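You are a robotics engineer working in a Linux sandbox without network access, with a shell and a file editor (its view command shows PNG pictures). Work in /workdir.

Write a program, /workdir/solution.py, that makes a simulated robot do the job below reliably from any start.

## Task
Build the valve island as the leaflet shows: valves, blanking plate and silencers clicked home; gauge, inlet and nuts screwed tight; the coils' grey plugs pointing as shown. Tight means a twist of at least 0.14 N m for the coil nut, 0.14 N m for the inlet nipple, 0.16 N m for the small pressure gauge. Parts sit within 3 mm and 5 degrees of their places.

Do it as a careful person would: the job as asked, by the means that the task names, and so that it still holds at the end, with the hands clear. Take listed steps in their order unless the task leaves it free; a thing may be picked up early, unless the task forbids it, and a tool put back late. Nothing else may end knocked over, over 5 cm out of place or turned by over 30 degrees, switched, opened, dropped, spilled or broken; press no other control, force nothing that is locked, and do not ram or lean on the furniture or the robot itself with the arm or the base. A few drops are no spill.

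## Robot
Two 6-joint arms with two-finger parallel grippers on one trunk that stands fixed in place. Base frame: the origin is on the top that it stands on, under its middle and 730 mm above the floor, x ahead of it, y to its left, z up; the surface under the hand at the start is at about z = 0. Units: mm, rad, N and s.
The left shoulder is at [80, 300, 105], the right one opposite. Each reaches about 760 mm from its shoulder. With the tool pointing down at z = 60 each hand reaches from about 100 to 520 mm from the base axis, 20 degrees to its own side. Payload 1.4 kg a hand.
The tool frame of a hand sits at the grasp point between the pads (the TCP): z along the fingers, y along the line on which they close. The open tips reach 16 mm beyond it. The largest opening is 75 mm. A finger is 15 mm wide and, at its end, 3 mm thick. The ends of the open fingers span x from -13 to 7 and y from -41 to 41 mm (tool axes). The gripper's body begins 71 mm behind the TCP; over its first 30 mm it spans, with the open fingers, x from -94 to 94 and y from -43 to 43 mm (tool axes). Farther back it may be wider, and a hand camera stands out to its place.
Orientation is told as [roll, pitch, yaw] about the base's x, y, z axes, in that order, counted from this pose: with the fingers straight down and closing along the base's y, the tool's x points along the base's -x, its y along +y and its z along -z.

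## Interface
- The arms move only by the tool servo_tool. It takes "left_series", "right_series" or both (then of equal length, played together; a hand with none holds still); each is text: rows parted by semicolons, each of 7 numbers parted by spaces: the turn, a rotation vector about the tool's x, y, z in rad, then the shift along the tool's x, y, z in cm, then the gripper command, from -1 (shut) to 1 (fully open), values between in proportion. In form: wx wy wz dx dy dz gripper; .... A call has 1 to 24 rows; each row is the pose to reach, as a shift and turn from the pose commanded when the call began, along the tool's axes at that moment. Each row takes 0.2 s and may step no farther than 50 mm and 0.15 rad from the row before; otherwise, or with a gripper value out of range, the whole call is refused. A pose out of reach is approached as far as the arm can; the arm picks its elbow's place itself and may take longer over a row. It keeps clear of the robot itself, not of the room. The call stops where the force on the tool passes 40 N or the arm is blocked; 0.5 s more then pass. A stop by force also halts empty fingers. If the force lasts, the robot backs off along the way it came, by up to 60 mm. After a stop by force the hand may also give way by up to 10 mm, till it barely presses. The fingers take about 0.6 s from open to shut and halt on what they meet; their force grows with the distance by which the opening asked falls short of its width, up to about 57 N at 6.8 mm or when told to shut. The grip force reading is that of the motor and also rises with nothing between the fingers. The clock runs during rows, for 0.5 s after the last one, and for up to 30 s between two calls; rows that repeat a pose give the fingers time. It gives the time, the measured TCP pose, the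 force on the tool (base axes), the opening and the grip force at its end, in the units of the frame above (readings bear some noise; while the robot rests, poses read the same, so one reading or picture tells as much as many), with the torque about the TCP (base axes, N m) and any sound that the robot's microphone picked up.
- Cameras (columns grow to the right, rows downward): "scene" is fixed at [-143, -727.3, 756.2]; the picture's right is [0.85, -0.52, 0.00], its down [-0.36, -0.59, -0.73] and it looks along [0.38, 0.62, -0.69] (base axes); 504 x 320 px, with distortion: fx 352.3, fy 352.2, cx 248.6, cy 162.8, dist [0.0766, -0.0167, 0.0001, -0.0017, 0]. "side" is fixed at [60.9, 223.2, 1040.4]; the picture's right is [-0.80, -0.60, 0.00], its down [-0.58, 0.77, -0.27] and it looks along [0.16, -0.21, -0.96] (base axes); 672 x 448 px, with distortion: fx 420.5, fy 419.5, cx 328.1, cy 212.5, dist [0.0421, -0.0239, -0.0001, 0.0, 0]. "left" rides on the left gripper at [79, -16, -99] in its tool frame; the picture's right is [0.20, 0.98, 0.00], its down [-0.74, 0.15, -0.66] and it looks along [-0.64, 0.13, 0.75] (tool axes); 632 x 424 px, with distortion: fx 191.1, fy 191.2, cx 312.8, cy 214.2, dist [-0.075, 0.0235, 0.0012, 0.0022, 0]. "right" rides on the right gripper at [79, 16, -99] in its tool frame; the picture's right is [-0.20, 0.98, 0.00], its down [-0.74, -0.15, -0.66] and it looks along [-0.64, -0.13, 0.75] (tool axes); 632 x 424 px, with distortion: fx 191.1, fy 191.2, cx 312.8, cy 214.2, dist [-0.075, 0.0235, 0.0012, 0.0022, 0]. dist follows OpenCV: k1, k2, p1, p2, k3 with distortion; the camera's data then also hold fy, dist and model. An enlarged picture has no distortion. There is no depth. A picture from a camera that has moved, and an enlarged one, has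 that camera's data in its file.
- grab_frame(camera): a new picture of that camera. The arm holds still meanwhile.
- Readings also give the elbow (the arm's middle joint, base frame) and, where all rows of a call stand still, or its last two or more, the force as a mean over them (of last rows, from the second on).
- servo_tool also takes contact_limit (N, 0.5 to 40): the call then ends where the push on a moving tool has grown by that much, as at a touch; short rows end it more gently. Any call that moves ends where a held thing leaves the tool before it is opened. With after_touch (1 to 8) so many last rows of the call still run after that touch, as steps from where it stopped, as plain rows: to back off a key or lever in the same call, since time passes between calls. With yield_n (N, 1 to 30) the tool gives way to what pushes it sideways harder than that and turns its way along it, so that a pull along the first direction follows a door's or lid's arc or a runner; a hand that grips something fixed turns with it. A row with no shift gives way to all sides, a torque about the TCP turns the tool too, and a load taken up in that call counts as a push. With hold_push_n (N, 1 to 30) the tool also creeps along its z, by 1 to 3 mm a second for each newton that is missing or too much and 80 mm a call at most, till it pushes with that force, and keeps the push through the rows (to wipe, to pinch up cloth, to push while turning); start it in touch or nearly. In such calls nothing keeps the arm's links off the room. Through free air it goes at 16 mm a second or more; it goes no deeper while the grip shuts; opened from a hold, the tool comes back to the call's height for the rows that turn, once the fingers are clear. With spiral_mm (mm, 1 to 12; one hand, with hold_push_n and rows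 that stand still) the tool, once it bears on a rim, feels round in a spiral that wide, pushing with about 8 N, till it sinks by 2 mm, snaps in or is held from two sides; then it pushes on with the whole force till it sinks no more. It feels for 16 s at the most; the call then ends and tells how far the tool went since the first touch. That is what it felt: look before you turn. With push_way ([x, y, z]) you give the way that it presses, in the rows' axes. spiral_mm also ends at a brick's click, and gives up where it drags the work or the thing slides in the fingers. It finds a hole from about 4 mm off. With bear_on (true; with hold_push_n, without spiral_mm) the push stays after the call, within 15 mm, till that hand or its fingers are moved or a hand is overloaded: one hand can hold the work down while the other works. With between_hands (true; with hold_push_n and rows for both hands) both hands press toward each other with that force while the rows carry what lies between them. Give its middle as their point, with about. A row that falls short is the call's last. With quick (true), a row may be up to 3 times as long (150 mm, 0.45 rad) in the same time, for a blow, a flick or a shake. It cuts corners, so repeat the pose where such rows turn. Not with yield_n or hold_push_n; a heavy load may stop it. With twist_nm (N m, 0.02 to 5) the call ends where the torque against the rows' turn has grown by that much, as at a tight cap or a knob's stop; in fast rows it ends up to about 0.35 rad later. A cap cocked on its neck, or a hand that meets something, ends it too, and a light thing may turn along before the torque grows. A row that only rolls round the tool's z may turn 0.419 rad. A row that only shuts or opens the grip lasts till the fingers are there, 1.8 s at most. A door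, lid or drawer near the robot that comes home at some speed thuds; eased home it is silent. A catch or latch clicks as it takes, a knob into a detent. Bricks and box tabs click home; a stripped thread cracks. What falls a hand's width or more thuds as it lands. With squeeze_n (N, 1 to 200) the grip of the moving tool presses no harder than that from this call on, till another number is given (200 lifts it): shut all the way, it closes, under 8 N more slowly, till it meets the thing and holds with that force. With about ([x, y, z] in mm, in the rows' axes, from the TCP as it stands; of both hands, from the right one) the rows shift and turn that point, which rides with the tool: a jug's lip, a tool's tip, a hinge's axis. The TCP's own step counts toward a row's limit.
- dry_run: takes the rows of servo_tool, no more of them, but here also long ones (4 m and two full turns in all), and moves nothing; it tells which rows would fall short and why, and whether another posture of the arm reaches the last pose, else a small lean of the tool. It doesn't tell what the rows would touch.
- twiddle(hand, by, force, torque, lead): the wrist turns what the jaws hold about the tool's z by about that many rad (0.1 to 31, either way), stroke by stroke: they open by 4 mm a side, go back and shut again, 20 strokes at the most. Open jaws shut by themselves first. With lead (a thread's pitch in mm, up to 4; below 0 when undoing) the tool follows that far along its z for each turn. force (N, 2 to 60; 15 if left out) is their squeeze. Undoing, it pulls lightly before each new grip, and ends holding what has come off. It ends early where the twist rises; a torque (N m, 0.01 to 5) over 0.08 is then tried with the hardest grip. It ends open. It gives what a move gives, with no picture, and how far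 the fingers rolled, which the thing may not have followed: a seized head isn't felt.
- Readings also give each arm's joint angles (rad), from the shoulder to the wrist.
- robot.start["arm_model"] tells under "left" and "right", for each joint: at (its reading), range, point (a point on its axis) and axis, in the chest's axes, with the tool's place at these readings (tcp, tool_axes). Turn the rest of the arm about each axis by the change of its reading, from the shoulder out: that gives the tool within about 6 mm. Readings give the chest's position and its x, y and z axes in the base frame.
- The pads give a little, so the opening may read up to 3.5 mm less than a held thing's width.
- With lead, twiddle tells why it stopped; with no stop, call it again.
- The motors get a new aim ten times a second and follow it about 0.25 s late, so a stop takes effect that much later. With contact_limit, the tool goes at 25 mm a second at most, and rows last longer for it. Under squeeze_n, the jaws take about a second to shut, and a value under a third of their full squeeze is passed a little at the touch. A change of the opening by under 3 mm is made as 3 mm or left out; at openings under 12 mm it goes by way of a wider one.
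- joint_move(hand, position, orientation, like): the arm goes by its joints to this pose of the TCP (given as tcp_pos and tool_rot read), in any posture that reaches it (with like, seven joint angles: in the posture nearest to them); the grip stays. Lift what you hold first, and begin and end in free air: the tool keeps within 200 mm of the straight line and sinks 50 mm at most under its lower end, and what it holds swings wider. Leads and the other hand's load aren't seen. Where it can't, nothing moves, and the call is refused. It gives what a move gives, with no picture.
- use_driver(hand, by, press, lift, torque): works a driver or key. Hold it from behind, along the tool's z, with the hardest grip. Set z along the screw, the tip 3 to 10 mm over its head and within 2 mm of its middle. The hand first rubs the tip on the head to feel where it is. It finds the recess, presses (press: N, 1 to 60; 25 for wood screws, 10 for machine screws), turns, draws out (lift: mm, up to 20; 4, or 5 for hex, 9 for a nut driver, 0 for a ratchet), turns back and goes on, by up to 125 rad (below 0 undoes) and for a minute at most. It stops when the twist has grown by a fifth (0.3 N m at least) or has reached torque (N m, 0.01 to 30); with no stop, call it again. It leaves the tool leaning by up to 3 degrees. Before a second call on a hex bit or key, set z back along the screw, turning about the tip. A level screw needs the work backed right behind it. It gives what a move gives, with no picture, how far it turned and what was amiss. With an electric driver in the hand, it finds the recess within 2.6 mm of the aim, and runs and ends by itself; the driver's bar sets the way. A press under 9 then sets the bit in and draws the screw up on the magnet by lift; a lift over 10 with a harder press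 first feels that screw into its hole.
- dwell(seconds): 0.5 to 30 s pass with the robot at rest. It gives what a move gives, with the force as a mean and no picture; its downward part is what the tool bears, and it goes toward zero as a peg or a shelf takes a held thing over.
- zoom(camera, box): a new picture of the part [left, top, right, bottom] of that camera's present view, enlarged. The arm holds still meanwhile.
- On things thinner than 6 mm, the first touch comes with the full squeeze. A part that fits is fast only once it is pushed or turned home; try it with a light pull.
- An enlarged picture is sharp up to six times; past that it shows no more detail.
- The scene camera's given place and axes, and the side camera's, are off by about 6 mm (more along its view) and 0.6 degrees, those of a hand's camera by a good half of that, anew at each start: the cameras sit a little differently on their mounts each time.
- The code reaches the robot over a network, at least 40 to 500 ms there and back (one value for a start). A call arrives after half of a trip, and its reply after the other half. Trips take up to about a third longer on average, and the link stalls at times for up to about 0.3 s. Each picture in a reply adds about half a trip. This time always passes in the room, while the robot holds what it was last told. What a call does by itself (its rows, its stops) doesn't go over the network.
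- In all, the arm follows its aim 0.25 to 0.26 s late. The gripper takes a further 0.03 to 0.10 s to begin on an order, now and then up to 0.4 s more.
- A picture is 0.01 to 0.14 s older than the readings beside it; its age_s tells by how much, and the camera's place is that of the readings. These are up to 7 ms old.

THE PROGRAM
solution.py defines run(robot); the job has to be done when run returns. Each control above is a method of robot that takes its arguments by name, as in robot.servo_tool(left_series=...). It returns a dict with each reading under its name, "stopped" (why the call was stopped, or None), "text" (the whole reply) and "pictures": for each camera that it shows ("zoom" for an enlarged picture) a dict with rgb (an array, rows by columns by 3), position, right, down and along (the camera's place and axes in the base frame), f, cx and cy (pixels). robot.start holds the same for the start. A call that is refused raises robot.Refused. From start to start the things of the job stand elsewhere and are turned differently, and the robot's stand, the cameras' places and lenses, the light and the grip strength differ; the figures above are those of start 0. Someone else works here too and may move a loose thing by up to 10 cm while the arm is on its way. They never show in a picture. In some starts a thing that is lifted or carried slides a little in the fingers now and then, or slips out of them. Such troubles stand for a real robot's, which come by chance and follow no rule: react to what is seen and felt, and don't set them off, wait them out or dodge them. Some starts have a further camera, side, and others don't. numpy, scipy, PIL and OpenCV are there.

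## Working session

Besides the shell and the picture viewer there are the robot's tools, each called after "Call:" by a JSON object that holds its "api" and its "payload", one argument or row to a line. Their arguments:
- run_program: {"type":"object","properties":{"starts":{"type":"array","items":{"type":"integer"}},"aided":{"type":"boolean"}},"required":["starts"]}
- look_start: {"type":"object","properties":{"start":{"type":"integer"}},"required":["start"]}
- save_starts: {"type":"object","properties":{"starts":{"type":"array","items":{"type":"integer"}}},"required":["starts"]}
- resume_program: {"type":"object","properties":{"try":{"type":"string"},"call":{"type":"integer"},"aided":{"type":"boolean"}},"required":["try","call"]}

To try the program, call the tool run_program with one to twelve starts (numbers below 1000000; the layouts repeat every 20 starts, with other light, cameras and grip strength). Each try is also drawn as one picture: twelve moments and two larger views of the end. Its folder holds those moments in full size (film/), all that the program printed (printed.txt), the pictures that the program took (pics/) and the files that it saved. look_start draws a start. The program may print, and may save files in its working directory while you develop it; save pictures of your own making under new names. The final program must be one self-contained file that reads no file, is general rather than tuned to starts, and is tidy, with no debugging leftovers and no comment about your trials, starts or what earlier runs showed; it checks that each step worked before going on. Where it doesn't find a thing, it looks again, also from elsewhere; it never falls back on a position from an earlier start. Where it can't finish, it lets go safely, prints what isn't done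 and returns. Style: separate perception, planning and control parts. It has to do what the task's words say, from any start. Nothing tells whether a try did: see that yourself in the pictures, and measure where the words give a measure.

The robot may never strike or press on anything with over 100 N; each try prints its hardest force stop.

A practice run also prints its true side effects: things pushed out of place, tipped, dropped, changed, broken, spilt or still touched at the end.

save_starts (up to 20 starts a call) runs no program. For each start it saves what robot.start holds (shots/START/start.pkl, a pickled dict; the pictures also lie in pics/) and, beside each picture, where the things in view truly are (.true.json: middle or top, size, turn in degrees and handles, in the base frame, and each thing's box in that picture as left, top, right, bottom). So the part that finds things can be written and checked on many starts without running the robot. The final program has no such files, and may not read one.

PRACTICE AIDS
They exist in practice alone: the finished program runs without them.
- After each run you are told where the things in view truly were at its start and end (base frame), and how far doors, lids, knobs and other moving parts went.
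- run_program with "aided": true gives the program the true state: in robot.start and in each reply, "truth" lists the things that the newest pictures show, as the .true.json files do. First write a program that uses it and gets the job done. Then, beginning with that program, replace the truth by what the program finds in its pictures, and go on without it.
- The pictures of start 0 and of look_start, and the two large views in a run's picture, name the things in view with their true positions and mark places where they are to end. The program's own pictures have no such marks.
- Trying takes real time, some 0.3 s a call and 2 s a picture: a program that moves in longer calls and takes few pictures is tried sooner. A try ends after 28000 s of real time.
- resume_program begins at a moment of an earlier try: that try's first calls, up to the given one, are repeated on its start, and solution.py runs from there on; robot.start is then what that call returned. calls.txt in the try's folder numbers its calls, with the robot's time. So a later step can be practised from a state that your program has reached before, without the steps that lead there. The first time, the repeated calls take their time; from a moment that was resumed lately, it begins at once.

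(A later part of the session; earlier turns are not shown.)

Call:
{"api": "run_program", "payload": {
  "starts": [100,101,102,103,104,105]
}}

```text
start 100: the program ran to its end; ended at 2062 s after 1073 calls; force stops 0; side effects: none; picture: runs/044_start100/film.png
truly, at the start (base frame, mm): valve manifold middle [238.0, -82.0, 20.0], turned -2.0 degrees; solenoid coil middle [421.0, 224.0, 23.0], turned -171.0 degrees; solenoid coil middle [364.0, 167.0, 23.0], turned 113.0 degrees; solenoid coil middle [463.0, 109.0, 17.0], turned -57.0 degrees; blue valve middle [285.0, 160.0, 22.0], turned -107.0 degrees; coil nut middle [292.0, -348.0, 15.0], turned 32.0 degrees; red valve middle [228.0, 312.0, 22.0], turned 82.0 degrees; coil nut middle [229.0, -306.0, 15.0], turned 176.0 degrees; green valve middle [270.0, 215.0, 43.0], turned -90.0 degrees; coil nut middle [337.0, -353.0, 15.0], turned 33.0 degrees; blanking plate middle [271.0, -516.0, 17.0], turned -153.0 degrees; silencer middle [395.0, -470.0, 17.0], turned 155.0 degrees; silencer middle [303.0, -441.0, 17.0], turned 134.0 degrees; inlet nipple middle [411.0, -292.0, 12.0], turned 42.0 degrees; small pressure gauge middle [430.0, -415.0, 27.0], turned 97.0 degrees; valve board middle [315.0, 215.0, 10.0], turned -90.0 degrees
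truly, at the end (base frame, mm): valve manifold middle [242.0, -66.0, 20.0], turned 5.0 degrees; solenoid coil middle [208.0, -47.0, 76.0], turned 5.0 degrees; solenoid coil middle [166.0, -51.0, 76.0], turned 6.0 degrees; solenoid coil middle [291.0, -39.0, 76.0], turned 5.0 degrees; blue valve middle [168.0, -72.0, 66.0], turned 5.0 degrees; coil nut middle [167.0, -59.0, 96.0], turned -135.0 degrees; red valve middle [210.0, -69.0, 66.0], turned 5.0 degrees; coil nut middle [208.0, -55.0, 96.0], turned -32.0 degrees; green valve middle [293.0, -61.0, 66.0], turned 4.0 degrees; coil nut middle [292.0, -47.0, 96.0], turned 119.0 degrees; blanking plate middle [251.0, -65.0, 40.0], turned -174.0 degrees; silencer middle [332.0, -79.0, 45.0], turned -59.0 degrees; silencer middle [328.0, -37.0, 45.0], turned 153.0 degrees; inlet nipple middle [366.0, -55.0, 45.0], turned 155.0 degrees; small pressure gauge middle [121.0, -77.0, 42.0], turned 110.0 degrees; black plug middle [206.0, 379.0, 7.0], turned 90.0 degrees

start 101: the program ran to its end; ended at 2059 s after 1073 calls; force stops 0; side effects: none; picture: runs/044_start101/film.png
truly, at the start (base frame, mm): valve manifold middle [344.0, -73.0, 20.0], turned 175.0 degrees; solenoid coil middle [397.0, 311.0, 23.0], turned -124.0 degrees; solenoid coil middle [441.0, 134.0, 23.0], turned 107.0 degrees; solenoid coil middle [503.0, 363.0, 12.0], turned 4.0 degrees; blue valve middle [343.0, 119.0, 22.0], turned -113.0 degrees; coil nut middle [292.0, -363.0, 15.0], turned 150.0 degrees; red valve middle [256.0, 329.0, 22.0], turned -177.0 degrees; coil nut middle [248.0, -387.0, 15.0], turned -170.0 degrees; green valve middle [320.0, 215.0, 43.0], turned -90.0 degrees; coil nut middle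 [492.0, -461.0, 15.0], turned -103.0 degrees; blanking plate middle [388.0, -282.0, 17.0], turned 42.0 degrees; silencer middle [455.0, -437.0, 17.0], turned -121.0 degrees; silencer middle [480.0, -299.0, 17.0], turned -85.0 degrees; inlet nipple middle [408.0, -520.0, 19.0], turned -150.0 degrees; small pressure gauge middle [478.0, -383.0, 27.0], turned 43.0 degrees; valve board middle [365.0, 215.0, 10.0], turned -90.0 degrees
truly, at the end (base frame, mm): valve manifold middle [219.0, 10.0, 20.0], turned 137.0 degrees; solenoid coil middle [228.0, -29.0, 76.0], turned 137.0 degrees; solenoid coil middle [258.0, -57.0, 76.0], turned 135.0 degrees; solenoid coil middle [166.0, 28.0, 76.0], turned 136.0 degrees; blue valve middle [274.0, -41.0, 66.0], turned 137.0 degrees; coil nut middle [233.0, -23.0, 96.0], turned -61.0 degrees; red valve middle [243.0, -13.0, 66.0], turned 137.0 degrees; green valve middle [181.0, 44.0, 66.0], turned 137.0 degrees; coil nut middle [172.0, 34.0, 96.0], turned 128.0 degrees; blanking plate middle [212.0, 16.0, 40.0], turned 138.0 degrees; silencer middle [168.0, 85.0, 45.0], turned 52.0 degrees; silencer middle [140.0, 54.0, 45.0], turned 82.0 degrees; inlet nipple middle [128.0, 94.0, 45.0], turned -133.0 degrees; small pressure gauge middle [308.0, -73.0, 42.0], turned -75.0 degrees; black plug middle [256.0, 379.0, 7.0], turned 90.0 degrees; black plug middle [256.0, 415.0, 7.0], turned 90.0 degrees

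start 102: the program ran to its end; ended at 2866 s after 1220 calls; force stops 0; side effects: none; picture: runs/044_start102/film.png
truly, at the start (base frame, mm): valve manifold middle [242.0, -84.0, 20.0], turned -13.0 degrees; solenoid coil middle [355.0, 152.0, 23.0], turned 124.0 degrees; solenoid coil middle [418.0, 183.0, 23.0], turned -7.0 degrees; solenoid coil middle [453.0, 286.0, 23.0], turned -77.0 degrees; blue valve middle [276.0, 187.0, 43.0], turned -93.0 degrees; coil nut middle [261.0, -279.0, 15.0], turned -179.0 degrees; red valve middle [202.0, 362.0, 22.0], turned 108.0 degrees; coil nut middle [237.0, -242.0, 15.0], turned 162.0 degrees; green valve middle [298.0, 250.0, 22.0], turned -11.0 degrees; coil nut middle [318.0, -306.0, 15.0], turned 37.0 degrees; blanking plate middle [249.0, -471.0, 17.0], turned 85.0 degrees; silencer middle [400.0, -384.0, 17.0], turned -90.0 degrees; silencer middle [341.0, -411.0, 17.0], turned -115.0 degrees; inlet nipple middle [381.0, -476.0, 19.0], turned -155.0 degrees; small pressure gauge middle [317.0, -353.0, 27.0], turned 88.0 degrees; valve board middle [325.0, 254.0, 10.0], turned -93.0 degrees
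truly, at the end (base frame, mm): valve manifold middle [203.0, -35.0, 20.0], turned -58.0 degrees; solenoid coil middle [249.0, -66.0, 76.0], turned -59.0 degrees; solenoid coil middle [182.0, 41.0, 76.0], turned -58.0 degrees; solenoid coil middle [204.0, 5.0, 76.0], turned -58.0 degrees; blue valve middle [163.0, 29.0, 66.0], turned -58.0 degrees; coil nut middle [175.0, 36.0, 96.0], turned -139.0 degrees; red valve middle [186.0, -7.0, 66.0], turned -58.0 degrees; coil nut middle [198.0, 1.0, 96.0], turned -54.0 degrees; green valve middle [231.0, -78.0, 66.0], turned -58.0 degrees; coil nut middle [242.0, -70.0, 96.0], turned -112.0 degrees; blanking plate middle [208.0, -42.0, 40.0], turned 122.0 degrees; silencer middle [233.0, -120.0, 45.0], turned 177.0 degrees; silencer middle [268.0, -98.0, 45.0], turned -73.0 degrees; inlet nipple middle [270.0, -140.0, 45.0], turned 32.0 degrees; small pressure gauge middle [138.0, 68.0, 42.0], turned -47.0 degrees; fittings board middle [316.0, -351.0, 13.0], turned -93.0 degrees

start 103: the program ran to its end; ended at 2427 s after 1215 calls; force stops 0; side effects: none; picture: runs/044_start103/film.png
truly, at the start (base frame, mm): valve manifold middle [311.0, -5.0, 20.0], turned -102.0 degrees; solenoid coil middle [491.0, 401.0, 23.0], turned -43.0 degrees; solenoid coil middle [423.0, 392.0, 23.0], turned -49.0 degrees; solenoid coil middle [361.0, 437.0, 23.0], turned -118.0 degrees; blue valve middle [326.0, 199.0, 22.0], turned -97.0 degrees; coil nut middle [344.0, -224.0, 15.0], turned -78.0 degrees; red valve middle [281.0, 389.0, 22.0], turned -117.0 degrees; coil nut middle [288.0, -248.0, 15.0], turned 123.0 degrees; green valve middle [318.0, 260.0, 22.0], turned 112.0 degrees; coil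 nut middle [376.0, -410.0, 15.0], turned -75.0 degrees; blanking plate middle [365.0, -315.0, 17.0], turned 63.0 degrees; silencer middle [451.0, -237.0, 17.0], turned 80.0 degrees; silencer middle [390.0, -216.0, 17.0], turned 89.0 degrees; inlet nipple middle [466.0, -285.0, 19.0], turned 127.0 degrees; small pressure gauge middle [467.0, -390.0, 27.0], turned -11.0 degrees; valve board middle [365.0, 315.0, 10.0], turned -89.0 degrees
truly, at the end (base frame, mm): valve manifold middle [198.0, -10.0, 20.0], turned -58.0 degrees; solenoid coil middle [243.0, -41.0, 76.0], turned -59.0 degrees; solenoid coil middle [199.0, 30.0, 76.0], turned -58.0 degrees; solenoid coil middle [177.0, 66.0, 76.0], turned -59.0 degrees; blue valve middle [159.0, 54.0, 66.0], turned -59.0 degrees; coil nut middle [193.0, 26.0, 96.0], turned -34.0 degrees; red valve middle [181.0, 19.0, 66.0], turned -59.0 degrees; coil nut middle [171.0, 62.0, 96.0], turned -121.0 degrees; green valve middle [225.0, -53.0, 66.0], turned -58.0 degrees; coil nut middle [237.0, -46.0, 96.0], turned -41.0 degrees; blanking plate middle [203.0, -17.0, 40.0], turned 122.0 degrees; silencer middle [226.0, -95.0, 45.0], turned -137.0 degrees; silencer middle [262.0, -74.0, 45.0], turned 29.0 degrees; inlet nipple middle [263.0, -115.0, 45.0], turned -29.0 degrees; valve board middle [365.0, 315.0, 10.0], turned -89.0 degrees; fittings board middle [365.0, -305.0, 13.0], turned -90.0 degrees

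start 104: the program ran to its end; ended at 2039 s after 1048 calls; force stops 1, the hardest at 40 N; side effects: none; picture: runs/044_start104/film.png
truly, at the start (base frame, mm): valve manifold middle [261.0, 55.0, 20.0], turned 152.0 degrees; solenoid coil middle [287.0, 433.0, 23.0], turned 14.0 degrees; solenoid coil middle [391.0, 376.0, 23.0], turned 80.0 degrees; solenoid coil middle [387.0, 269.0, 23.0], turned 37.0 degrees; blue valve middle [220.0, 245.0, 43.0], turned -90.0 degrees; coil nut middle [189.0, -173.0, 11.0], turned 18.0 degrees; red valve middle [173.0, 410.0, 22.0], turned 139.0 degrees; coil nut middle [239.0, -240.0, 15.0], turned -15.0 degrees; green valve middle [220.0, 315.0, 43.0], turned -90.0 degrees; coil nut middle [256.0, -199.0, 15.0], turned -37.0 degrees; blanking plate middle [201.0, -406.0, 17.0], turned -4.0 degrees; silencer middle [296.0, -382.0, 17.0], turned -175.0 degrees; silencer middle [279.0, -334.0, 17.0], turned 152.0 degrees; inlet nipple middle [410.0, -368.0, 12.0], turned 141.0 degrees; small pressure gauge middle [285.0, -438.0, 18.0], turned 166.0 degrees; fittings board middle [265.0, -305.0, 13.0], turned -90.0 degrees
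truly, at the end (base frame, mm): valve manifold middle [224.0, 8.0, 20.0], turned 135.0 degrees; solenoid coil middle [262.0, -61.0, 76.0], turned 136.0 degrees; solenoid coil middle [232.0, -31.0, 76.0], turned 135.0 degrees; solenoid coil middle [172.0, 28.0, 76.0], turned 134.0 degrees; blue valve middle [277.0, -45.0, 66.0], turned 135.0 degrees; coil nut middle [178.0, 34.0, 96.0], turned 89.0 degrees; red valve middle [247.0, -16.0, 66.0], turned 135.0 degrees; coil nut middle [238.0, -26.0, 96.0], turned 28.0 degrees; green valve middle [188.0, 44.0, 66.0], turned 135.0 degrees; coil nut middle [267.0, -55.0, 96.0], turned 37.0 degrees; blanking plate middle [218.0, 14.0, 40.0], turned 135.0 degrees; silencer middle [177.0, 85.0, 45.0], turned 147.0 degrees; silencer middle [147.0, 55.0, 45.0], turned 34.0 degrees; inlet nipple middle [137.0, 95.0, 45.0], turned -135.0 degrees; small pressure gauge middle [311.0, -79.0, 42.0], turned 38.0 degrees; valve board middle [265.0, 315.0, 10.0], turned -90.0 degrees

start 105: the program ran to its end; ended at 2057 s after 1036 calls; force stops 0; side effects: none; picture: runs/044_start105/film.png
truly, at the start (base frame, mm): valve manifold middle [246.0, -3.0, 20.0], turned -141.0 degrees; solenoid coil middle [392.0, 214.0, 23.0], turned 46.0 degrees; solenoid coil middle [378.0, 303.0, 23.0], turned 131.0 degrees; solenoid coil middle [310.0, 270.0, 23.0], turned -89.0 degrees; blue valve middle [242.0, 218.0, 22.0], turned -79.0 degrees; coil nut middle [232.0, -222.0, 15.0], turned -90.0 degrees; red valve middle [206.0, 392.0, 22.0], turned -173.0 degrees; coil nut middle [161.0, -210.0, 15.0], turned -18.0 degrees; green valve middle [234.0, 304.0, 43.0], turned -88.0 degrees; coil nut middle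 [215.0, -366.0, 15.0], turned -99.0 degrees; blanking plate middle [229.0, -439.0, 15.0], turned 24.0 degrees; silencer middle [369.0, -349.0, 17.0], turned -135.0 degrees; silencer middle [388.0, -390.0, 17.0], turned -1.0 degrees; inlet nipple middle [427.0, -238.0, 10.0], turned -151.0 degrees; small pressure gauge middle [314.0, -122.0, 18.0], turned -112.0 degrees; valve board middle [279.0, 305.0, 10.0], turned -88.0 degrees
truly, at the end (base frame, mm): valve manifold middle [245.0, 19.0, 20.0], turned 154.0 degrees; solenoid coil middle [189.0, 22.0, 76.0], turned 153.0 degrees; solenoid coil middle [302.0, -34.0, 76.0], turned 153.0 degrees; solenoid coil middle [264.0, -15.0, 76.0], turned 154.0 degrees; blue valve middle [312.0, -14.0, 66.0], turned 153.0 degrees; coil nut middle [306.0, -27.0, 96.0], turned 9.0 degrees; red valve middle [274.0, 4.0, 66.0], turned 154.0 degrees; coil nut middle [193.0, 29.0, 96.0], turned 128.0 degrees; green valve middle [199.0, 42.0, 66.0], turned 154.0 degrees; coil nut middle [268.0, -8.0, 96.0], turned -35.0 degrees; blanking plate middle [237.0, 23.0, 40.0], turned 154.0 degrees; silencer middle [157.0, 39.0, 45.0], turned -64.0 degrees; silencer middle [175.0, 77.0, 45.0], turned 34.0 degrees; inlet nipple middle [134.0, 74.0, 45.0], turned 3.0 degrees; small pressure gauge middle [354.0, -35.0, 42.0], turned 61.0 degrees; fittings board middle [265.0, -305.0, 13.0], turned -90.0 degrees
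```

```bash
cd /workdir && python dev/sum.py 044 2>&1 | tail -80
```

```text
== 044_start100 6 stagings 1 slides
 : MISS solenoid coil [463.0, 109.0, 17.0] 24; S 
 The valve island is built. END 1073 t 1373 cpu 145 mb 564 yaws 0.0 -1.0 -0.1
== 044_start101 8 stagings 2 slides
 The valve island is built. END 1073 t 1365 cpu 156 mb 501 yaws 0.5 1.0 -0.3
== 044_start102 10 stagings 2 slides
 [275] inlet nipple r S: not where it was; S 
 [490] red valve l stag: not where it was; S 
 [602] green valve l st: slip; S 
 [695] coil l SEAT c3 w: slip; S 
 [719] coil l SEAT c3 w: slip; S 
 [1026] coil nut r SEAT: slip; S 
 The valve island is built. END 1220 t 1830 cpu 191 mb 456 yaws 1.0 -0.8 -0.0
== 044_start103 7 stagings 1 slides
 : {<<8 left hand out of reach, approached as far as the arm can: row 4 (row 4: joint 4 at its end (1 is at the shoulder); short>>} 
 [438] silencer r SEAT: {refit 0.88 0.75 d4.5 gap13.4 (1.2 -4.2 22.5) (-0.4 -0.3 12.9) (-0.9 -0.2 13.3)   FEEL (0.3 -0.2 3.6) p8 (0.5 -0.1 3.1) <467 heard: snap> p15 seated 0.79 0.08 z0.9 yaw-2.3} 
 [516] red valve l stag: not where it was; S 
 The valve island is built. END 1215 t 1773 cpu 167 mb 453 yaws 0.1 1.3 0.3
== 044_start104 5 stagings 3 slides
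 [421] silencer r stage: not where it was; S 
 [528] red valve l SEAT: {refit 0.81 0.90 d2.8 gap57.5 (7.3 -1.0 16.4) (-0.4 0.2 5.4) p8 (-0.3 0.2 5.1) p15 (-0.4 0.2 3.4) <<548 heard: snap | stopped in row 5 (left hand): the force on the tool passed its limit at 40 N (the readings are from after >> p21 seated 0.87 0.99 z0.0 yaw0.1} 
 [601] coil l SEAT c3 w: otherwise than thought; 
 [613] coil l SEAT c3 w: {refit 0.82 0.89 d2.4 gap23.5 (1.2 -0.6 46.9) (-0.0 -0.7 20.4) (-0.0 -0.4 6.1) (-0.4 -0.1 1.9) seated 0.84 0.80 z3.3 yaw1.2 seated 0.84 0.82 z3.0 yaw1.2 gap23.1 (0.7 0.2 2.0) seated 0.84 0.82 z3.2 yaw0.8 seated 0.84 0.85 z3.4 yaw0.7 gap23.1 (0.9 0.4 1.8) seated 0.83 0.84 z3.2 yaw0.6 seated 0.85 0.85 } 
 The valve island is built. END 1048 t 1359 cpu 143 mb 491 yaws 1.4 -0.1 -0.8
== 044_start105 9 stagings 1 slides
 [602] green valve l SE: slip; S 
 [627] green valve r st: {DRIFT8.5 refit 0.76 0.98 d2.4 gap7.8} 
 [914] coil nut r stage: slip; S 
 The valve island is built. END 1036 t 1327 cpu 155 mb 514 yaws 0.9 0.7 0.4
```

```bash
cd /workdir && ls runs | tail -20; wc -l src/*; cat build.py
```

```text
040_start85
041_start86
041_start87
041_start88
041_start89
041_start90
041_start91
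042_start86
043_start106
043_start107
043_start94
043_start96
043_start98
043_start99
044_start100
044_start101
044_start102
044_start103
044_start104
044_start105
    20 src/00_head.py
   153 src/10_geometry.py
   190 src/20_solids.py
   118 src/25_models.py
   116 src/27_kinds.py
   313 src/30_pictures.py
    87 src/35_calibration.py
   245 src/40_finding.py
   170 src/45_scene.py
   205 src/50_space.py
   316 src/55_grasps.py
    79 src/57_berth.py
   168 src/60_arm.py
   174 src/62_cell.py
   164 src/65_handling.py
   173 src/67_fitting.py
    90 src/68_screwing.py
   133 src/70_job.py
  2914 total
import glob,sys,dis,builtins
def text(extra=()):
    return '\n\n'.join(open(f).read().rstrip('\n')+'\n' for f in sorted(glob.glob('/workdir/src/*.py'))+list(extra))
def check(src):
    code=compile(src,'solution.py','exec'); G={}; exec(code,G)
    def walk(c):
        for i in dis.get_instructions(c):
            if i.opname=='LOAD_GLOBAL' and i.argval not in G and not hasattr(builtins,i.argval): print('UNDEFINED',i.argval,'in',c.co_name)
        for k in c.co_consts:
            if hasattr(k,'co_code'): walk(k)
    walk(code)
if __name__=='__main__':
    src=text(sys.argv[1:]); open('/workdir/solution.py','w').write(src); check(src)
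```

```bash
cd /workdir && cat src/67_fitting.py src/68_screwing.py src/70_job.py
```

```text
# ======================================================================================
# Control: fitting a held part to its seat
# ======================================================================================

RUN_UP = 18.0                                            # the stroke begins this far over the mouth
RUN_IN = np.array([10, 10, 10, 12, 12, 12]) * 1e-3       # and this much farther back in each joint
MOUTH = 1.3                                              # a part this far below its first touch is in
NUT_DRAG = 0.02                                          # a coil is set this far ahead of its nut's drag


class Fitter:
    """Takes one held part home."""

    def __init__(self, handler, move, fast=False):
        self.handler, self.cell, self.scene = handler, handler.cell, handler.scene
        self.move, self.arm, self.part, self.seat = move, move.arm, move.part, move.seat
        self.way = turn(Z, NUT_DRAG * (self.part.kind is COIL_KIND)) @ inverse(self.frame) @ move.goal
        self.aside = np.zeros(2)          # by which the strokes aim off, to land right
        self.fast = fast                  # it has snapped in, got tight, or gone down
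        move.play = SEAT_PLAY

    @property
    def frame(self):
        return self.scene.manifold.place @ self.seat.centred

    @property
    def standing(self):
        """The part's pose in its seat's frame, with look-alike turns taken out."""
        return inverse(self.frame) @ self.arm.tool @ inverse(self.move.grasp) @ inverse(self.way)

    def tool_for(self, height, aside=(0, 0)):
        return self.frame @ shift(*aside, height) @ self.way @ self.move.grasp

    def sight(self):
        """Measures part and manifold in one picture; returns the part's shift from its seat."""
        picture = self.arm.shoot(carry(self.frame, [0, 0, 8 + self.standing[2, 3] / 2]), 50)
        self.handler.see_held(self.move, picture)
        self.sight_manifold(picture)
        return self.standing[:3, 3]

    def sight_manifold(self, picture):
        fit = self.scene.fit_island(picture)
        if fit.share < 0.5:
            raise Lost(self.scene.manifold)
        self.scene.move_manifold(fit.place)

    def stroke(self, aside):
        """Comes down onto the seat with every joint under way, so that the stroke repeats."""
        arm, travel = self.arm, self.seat.travel
        heights = np.r_[np.linspace(travel + RUN_UP, travel + 1.5, 12), travel - np.arange(1, 9)]
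        path = arm.joints_for(np.array([self.tool_for(height, aside) for height in heights]))
        reached = joint_margin(path) > 0
        if not reached[9:].all():
            raise Setback("the seat is out of reach")
        path[:9][~reached[:9]] = path[reached.argmax()]
        path += np.sign(path[0] - path[11]) * RUN_IN * np.clip(1 - np.arange(len(path)) / 11, 0, 1)[:, None]
        if self.standing[2, 3] < travel + 5:
            arm.rise(0.6 * RUN_UP)
        arm.glide(arm.tool_at(path[0]))
        arm.trace(arm.tool_at(path[1:]), 4.0)

    def feel_round(self):
        arm = self.arm
        arm.relax()
        arm.play([arm.aim] * 2, hold_push_n=6, spiral_mm=3, push_way=[float(part) for part in -arm.tool[2, :3]])
        arm.take_up()

    def enter(self):
        """Strokes, each corrected by where the last one landed, till the part is in the mouth."""
        def inside():
            depth = self.seat.travel - MOUTH - height
            return depth > 0 and norm(off) < 2 + depth

        self.sight()
        for strokes in range(8):
            before = self.scene.manifold.place.copy()
            self.stroke(self.aside)
            if not self.move.holds:
                return
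            *off, height = self.sight()
            if inside():
                return
            self.aside -= np.array(off) * min(0.9, (3 if strokes else 6) / norm(off))
            if norm(off) < 3 and strokes:
                self.feel_round()
                *off, height = self.sight()
                if inside():
                    return
            self.scene.move_manifold(before)
        raise Setback(f"the {self.part.kind.name} doesn't enter")

    def push(self, force):
        arm = self.arm
        goal = arm.joints_for(self.tool_for(self.standing[2, 3] - 1))
        lead = arm.lead_for(goal, -force * self.frame[:3, 2], point=carry(self.frame, [0, 0, 20]))
        arm.swing(goal + lead, pace=6.0, hold=2)

    def click_in(self):
        self.arm.heard = ""
        for force in (8, 15, 21, 26, 29, 31):
            self.push(force)
            if "click" in self.arm.heard or "snap" in self.arm.heard:
                return True
            self.sight()
        return False

    def slide_on(self):
        for _ in range(6):
            self.arm.glide(self.tool_for(max(self.standing[2, 3] - 16, -3), self.aside), 5.0)
            if self.sight()[2] < 3.2:
                return True
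        return False

    def make_fast(self):
        """Takes the part from the mouth of its seat home, and lets go."""
        part, width = self.part, self.move.width
        try:
            if self.move.holds and self.seat.way == "screw":
                width = max(width, self.seat.wrench[1])
                self.fast |= Screwer(self).screw_in()
            elif self.move.holds:
                self.fast |= self.click_in() if self.seat.way == "click" else self.slide_on()
        except Setback as setback:
            print(f"{part.kind.name}: {setback}")
        part.place, part.state, part.seat = self.frame @ self.way, "fitted", self.seat
        self.handler.release(self.arm, opening_for(width, SEAT_PLAY))

    def pictures(self):
        yield self.arm.shoot(self.part.centre, 50)
        yield from self.cell.views_of(self.arm, self.part.centre, 150, 50)

    def inspect(self):
        """How the part stands in its seat, as the first picture that shows it there tells."""
        for picture in self.pictures():
            try:
                self.sight_manifold(picture)
            except Lost:
                self.cell.find_manifold_again(self.arm)
                continue
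            fit = self.scene.fit_seated(self.part, picture)
            if fit.share > 0.55 and fit.share + fit.colour / 2 > 0.5:
                return inverse(self.frame) @ self.part.shape.nearest(fit.place, self.frame)
        raise Lost(self.part)

    def is_home(self, place):
        if self.seat.way == "slide":
            return place[2, 3] < 2.5 and abs(yaw_of(place)) < 0.055
        return self.fast and place[2, 3] < (5 if self.seat.way == "click" else 2.5)

    def fit(self):
        self.handler.hover(self.move, self.move.goal, self.seat.travel + 12)
        self.enter()
        self.make_fast()
        self.make_sure()

    def make_sure(self):
        """Takes hold of the part again while it isn't seen to be home; tells if that was needed."""
        for retakes in range(3):
            if self.is_home(self.inspect()):
                return retakes > 0
            self.handler.hover(self.move, self.frame @ self.way)
            place = self.inspect()
            if self.is_home(place):
                return retakes > 0
            self.handler.close_on(self.move, self.frame @ place @ self.way)
            if not self.fast and place[2, 3] > self.seat.travel - MOUTH:
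                self.enter()
            self.make_fast()
        if self.seat.way == "click" and not self.fast:
            raise Lost(self.part)
        if not (self.fast and self.inspect()[2, 3] < 4):
            raise Stuck(f"the {self.part.kind.name} doesn't go home")
        return True
# ======================================================================================
# Control: screwing a part in with the fingers
# ======================================================================================

ROLL, PITCH, SCREW_PLAY = 2.6, 1.0, 4.0
SNUG, PAD_FRICTION = 0.22, 0.4                           # N m at which a thread is down
TIGHTER = 2.4                                            # covers the joints' friction in the reading


class Screwer:
    """Turns the part that a fitter holds in the mouth of its seat."""

    def __init__(self, fitter):
        self.fitter, self.arm, self.move, self.seat = fitter, fitter.arm, fitter.move, fitter.seat
        self.heading = yaw_of(fitter.way @ self.move.grasp @ TOOL_DOWN)
        self.back, self.on = self.roll_range()

    def tool_for(self, height, roll):
        """The upright tool on the seat's axis, rolled on from how it brought the part."""
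        return self.fitter.frame @ on_table(0, 0, self.heading - roll, height) @ TOOL_DOWN

    def roll_range(self):
        """How far back and on the open hand can roll."""
        (height, width), rolls = self.seat.wrench, np.arange(-ROLL, ROLL + 0.01, 0.1)
        joints, middle = self.arm.joints_for(self.tool_for(height, rolls)), len(rolls) // 2
        fine = joint_margin(joints) > 0.04
        ends, rest = room_for(self.arm, joints[fine], opening_for(width, SCREW_PLAY),
                              self.fitter.cell.relief(self.arm, [self.move.part]))
        fine[fine] = (ends > 1) & (rest > 2.4)
        fine &= np.abs(joints[:, 5] - joints[middle, 5] - rolls) < 2
        return -0.1 * fine[:middle][::-1].cumprod().sum(), 0.1 * fine[middle + 1:].cumprod().sum()

    def grip(self, width, torque):
        """Shuts the fingers so that they slip at about this torque."""
        self.arm.set_opening(0, squeeze_n=float(1000 * torque / (PAD_FRICTION * width)))
        if not self.move.holds:
            raise Lost(self.move.part)

    def regrip(self, height, width, torque, stroke):
        """Opens, rolls back and grips; returns the tool's pose, and the stroke that there is room for."""
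        arm, share = self.arm, np.linspace(0, 1, 30)[1:]
        arm.relax()
        arm.set_opening(opening_for(width, SCREW_PLAY))
        now = yaw_of(inverse(self.tool_for(height, 0)) @ arm.tool)
        start = min(max(self.back, self.on - stroke), now)
        arm.trace(self.tool_for(height + 5 * np.sin(np.pi * share) ** 0.5, now + (start - now) * share), 20.0)
        self.grip(width, torque)
        with suppress(Lost):
            self.fitter.sight_manifold(arm.shoot(self.fitter.frame[:3, 3], 60))
        return self.tool_for(height, start), min(self.on - start, stroke)

    def twist(self, tool, angle, press=0.0):
        """Turns about the seat's axis; returns the tool's new pose."""
        arm, frame = self.arm, self.fitter.frame
        tools = frame @ turn(Z, -np.linspace(0, angle, 30)[1:]) @ inverse(frame) @ tool
        leads = [arm.lead_for(joints, -press * Z) for joints in arm.joints_for(tools)]
        arm.trace(tools, 20.0, np.array(leads), hold=2)
        return tools[-1]

    def run_down(self):
        """Long strokes with a grip that slips once the part is down."""
        height, width, turned = self.fitter.standing[2, 3], self.move.width, 0.0
        lowest = max((self.fitter.way @ self.move.grasp)[2, 3], self.seat.wrench[0])
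        tool, stroke = self.fitter.tool_for(height), self.on
        self.grip(width, SNUG)
        for _ in range(60):
            if stroke > 0.15:
                self.twist(tool, stroke, 2.0 * (turned < 2 * np.pi))
                turned += stroke
            left = height - PITCH * turned / (2 * np.pi)
            if self.arm.moment[2] > 0.6 * SNUG or left < -2:
                break
            tool, stroke = self.regrip(lowest + max(left, 0), width, SNUG, ROLL)

    def tighten(self):
        """Short turns with an ever firmer grip, till the twist is well over what counts as tight."""
        wanted, most = TIGHTER * self.seat.torque, 0.0
        for firmness in np.minimum(0.9 + 0.3 * np.arange(8), 2):
            tool, stroke = self.regrip(*self.seat.wrench, firmness * wanted, 1.2)
            for _ in range(round(stroke / 0.1)):
                tool = self.twist(tool, 0.1)
                most = max(most, self.arm.moment[2])
                if most > wanted:
                    return True
        return most > 0.7 * wanted

    def screw_in(self):
        """Tells whether the part got tight."""
        self.run_down()
        return self.tighten()
# ======================================================================================
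# The job
# ======================================================================================

class Job:
    def __init__(self, cell):
        self.cell, self.scene, self.handler = cell, cell.scene, Handler(cell)

    def perform(self, move):
        """Carries one move out; after a setback, brings what is known up to date. Tells if it went well."""
        try:
            self.handler.pick(move)
            if move.seat:
                Fitter(self.handler, move).fit()
            else:
                self.handler.set_down(move)
            return True
        except Setback as setback:
            self.recover(move, setback)
            return False
        finally:
            self.scene.move_manifold(levelled(self.scene.manifold.place))

    def recover(self, move, setback):
        move.arm.mishaps.append(move.arm.joints)
        for _ in range(4):
            print(f"{move.part.kind.name}: {setback}")
            try:
                return self.handler.recover(move, setback)
            except Setback as further:
                setback = further
        if move.part.state == "held":
            raise Stuck(f"the {move.part.kind.name} can't be put back")

    def berth_manifold(self):
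        """Slides the manifold to where both arms work well on it, and clears its way for that."""
        unmovable, slides = set(), 0
        for tries in range(12):
            slide = slides < 3 and plan_slide(self.scene, self.cell.reliefs, unmovable)
            if not slide:
                return
            if slide.blockers:
                move = plan_removal(self.scene, slide.blockers[0], self.cell.reliefs, tries / 4, slide.swept)
                if move:
                    self.perform(move)
                else:
                    unmovable.add(slide.blockers[0])
            else:
                slides += 1
                with suppress(Setback):
                    self.handler.slide_manifold(slide)

    def fill(self, seat):
        """Moves a part until it is home in the seat."""
        scene, setbacks = self.scene, 0
        for arm in self.cell.arms:
            arm.mishaps = []
        for _ in range(24):
            if not scene.loose(seat.kind):
                self.cell.search()
            terms = scene, seat, self.cell.reliefs, 0.1 + setbacks
            move = plan_toward(*terms)
            if not move:
                setbacks += 2
                self.cell.search([part.centre for part in scene.loose(seat.kind)])
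                self.berth_manifold()
                move = plan_toward(*terms) or plan_room(*terms) or plan_rescue(*terms)
            setbacks += not (move and self.perform(move))
            if seat not in scene.empty_seats():
                return
            if setbacks > 16:
                break
        raise Stuck(f"the {seat.kind.name} can't be fitted")

    def check_over(self, seat, fast):
        """Looks at a seat's part and takes it home again if need be; tells if it was left alone."""
        for tries in range(4):
            part = self.scene.occupant(seat)
            if not part:
                return True
            move = plan_hold(self.scene, part, self.cell.reliefs, tries)
            if not move:
                break
            try:
                fitter = Fitter(self.handler, move, fast)
                self.handler.hover(move, move.goal)
                return not fitter.make_sure() and not tries
            except Setback as setback:
                self.recover(move, setback)
        raise Stuck(f"the {seat.kind.name} can't be checked")

    def straighten_coils(self):
        """Turns back each coil that its nut has dragged round, and tightens that nut again."""
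        for coil, nut in zip(seats_of(COIL_KIND), seats_of(NUT_KIND)):
            for _ in range(2):
                if self.check_over(coil, fast=True):
                    break
                self.check_over(nut, fast=False)

    def build(self):
        self.cell.explore()
        for _ in range(2):
            if self.scene.missing():
                self.cell.search()
        self.berth_manifold()
        for _ in range(2):
            for seat in self.scene.empty_seats():
                self.fill(seat)
            self.straighten_coils()
            if not self.scene.empty_seats():
                return
        raise Stuck("parts don't stay in their seats")

    def stand_clear(self):
        for arm in self.cell.arms:
            if arm.opening == 0:
                with suppress(Setback):
                    self.handler.let_go(arm)
        for _, arm in product(range(3), self.cell.arms):
            with suppress(Setback):
                self.cell.park(arm)


def run(robot):
    job = Job(Cell(robot))
    try:
        job.build()
        print("The valve island is built.")
    except Exception as trouble:
        left = ", ".join(seat.kind.name for seat in job.scene.empty_seats())
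        print(f"Not done: {trouble}. Still to be fitted: {left or 'nothing else'}.")
    finally:
        job.stand_clear()
```

```bash
cd /workdir && grep -n "548\|547\|549\|546" runs/044_start104/log.txt | head -20; sed -n 540,552p runs/044_start104/calls.txt | cut -c1-300
```

```text
28:    refit 0.81 0.90 d2.8 gap57.5 (7.3 -1.0 16.4) (-0.4 0.2 5.4) p8 (-0.3 0.2 5.1) p15 (-0.4 0.2 3.4) <<548 heard: snap | stopped in row 5 (left hand): the force on the tool passed its limit at 40 N (the readings are from after >> p21 seated 0.87 0.99 z0.0 yaw0.1
540 1057.1 s zoom
541 1059.0 s servo_tool
542 1062.2 s servo_tool
543 1062.3 s zoom
544 1064.4 s servo_tool
545 1064.5 s zoom
546 1066.8 s servo_tool
547 1066.9 s zoom
548 1068.9 s servo_tool
549 1069.7 s joint_move
550 1070.9 s servo_tool
551 1072.1 s servo_tool
552 1073.9 s servo_tool
```

```bash
cd /workdir && python build.py && wc solution.py && grep -n "print(" solution.py && free -m
```

```text
  2948  15994 142620 solution.py
2672:            print(f"{part.kind.name}: {setback}")
2842:            print(f"{move.part.kind.name}: {setback}")
2943:        print("The valve island is built.")
2946:        print(f"Not done: {trouble}. Still to be fitted: {left or 'nothing else'}.")
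               total        used        free      shared  buff/cache   available
Mem:            3984         402        3037          13         821        3582
Swap:              0           0           0
```

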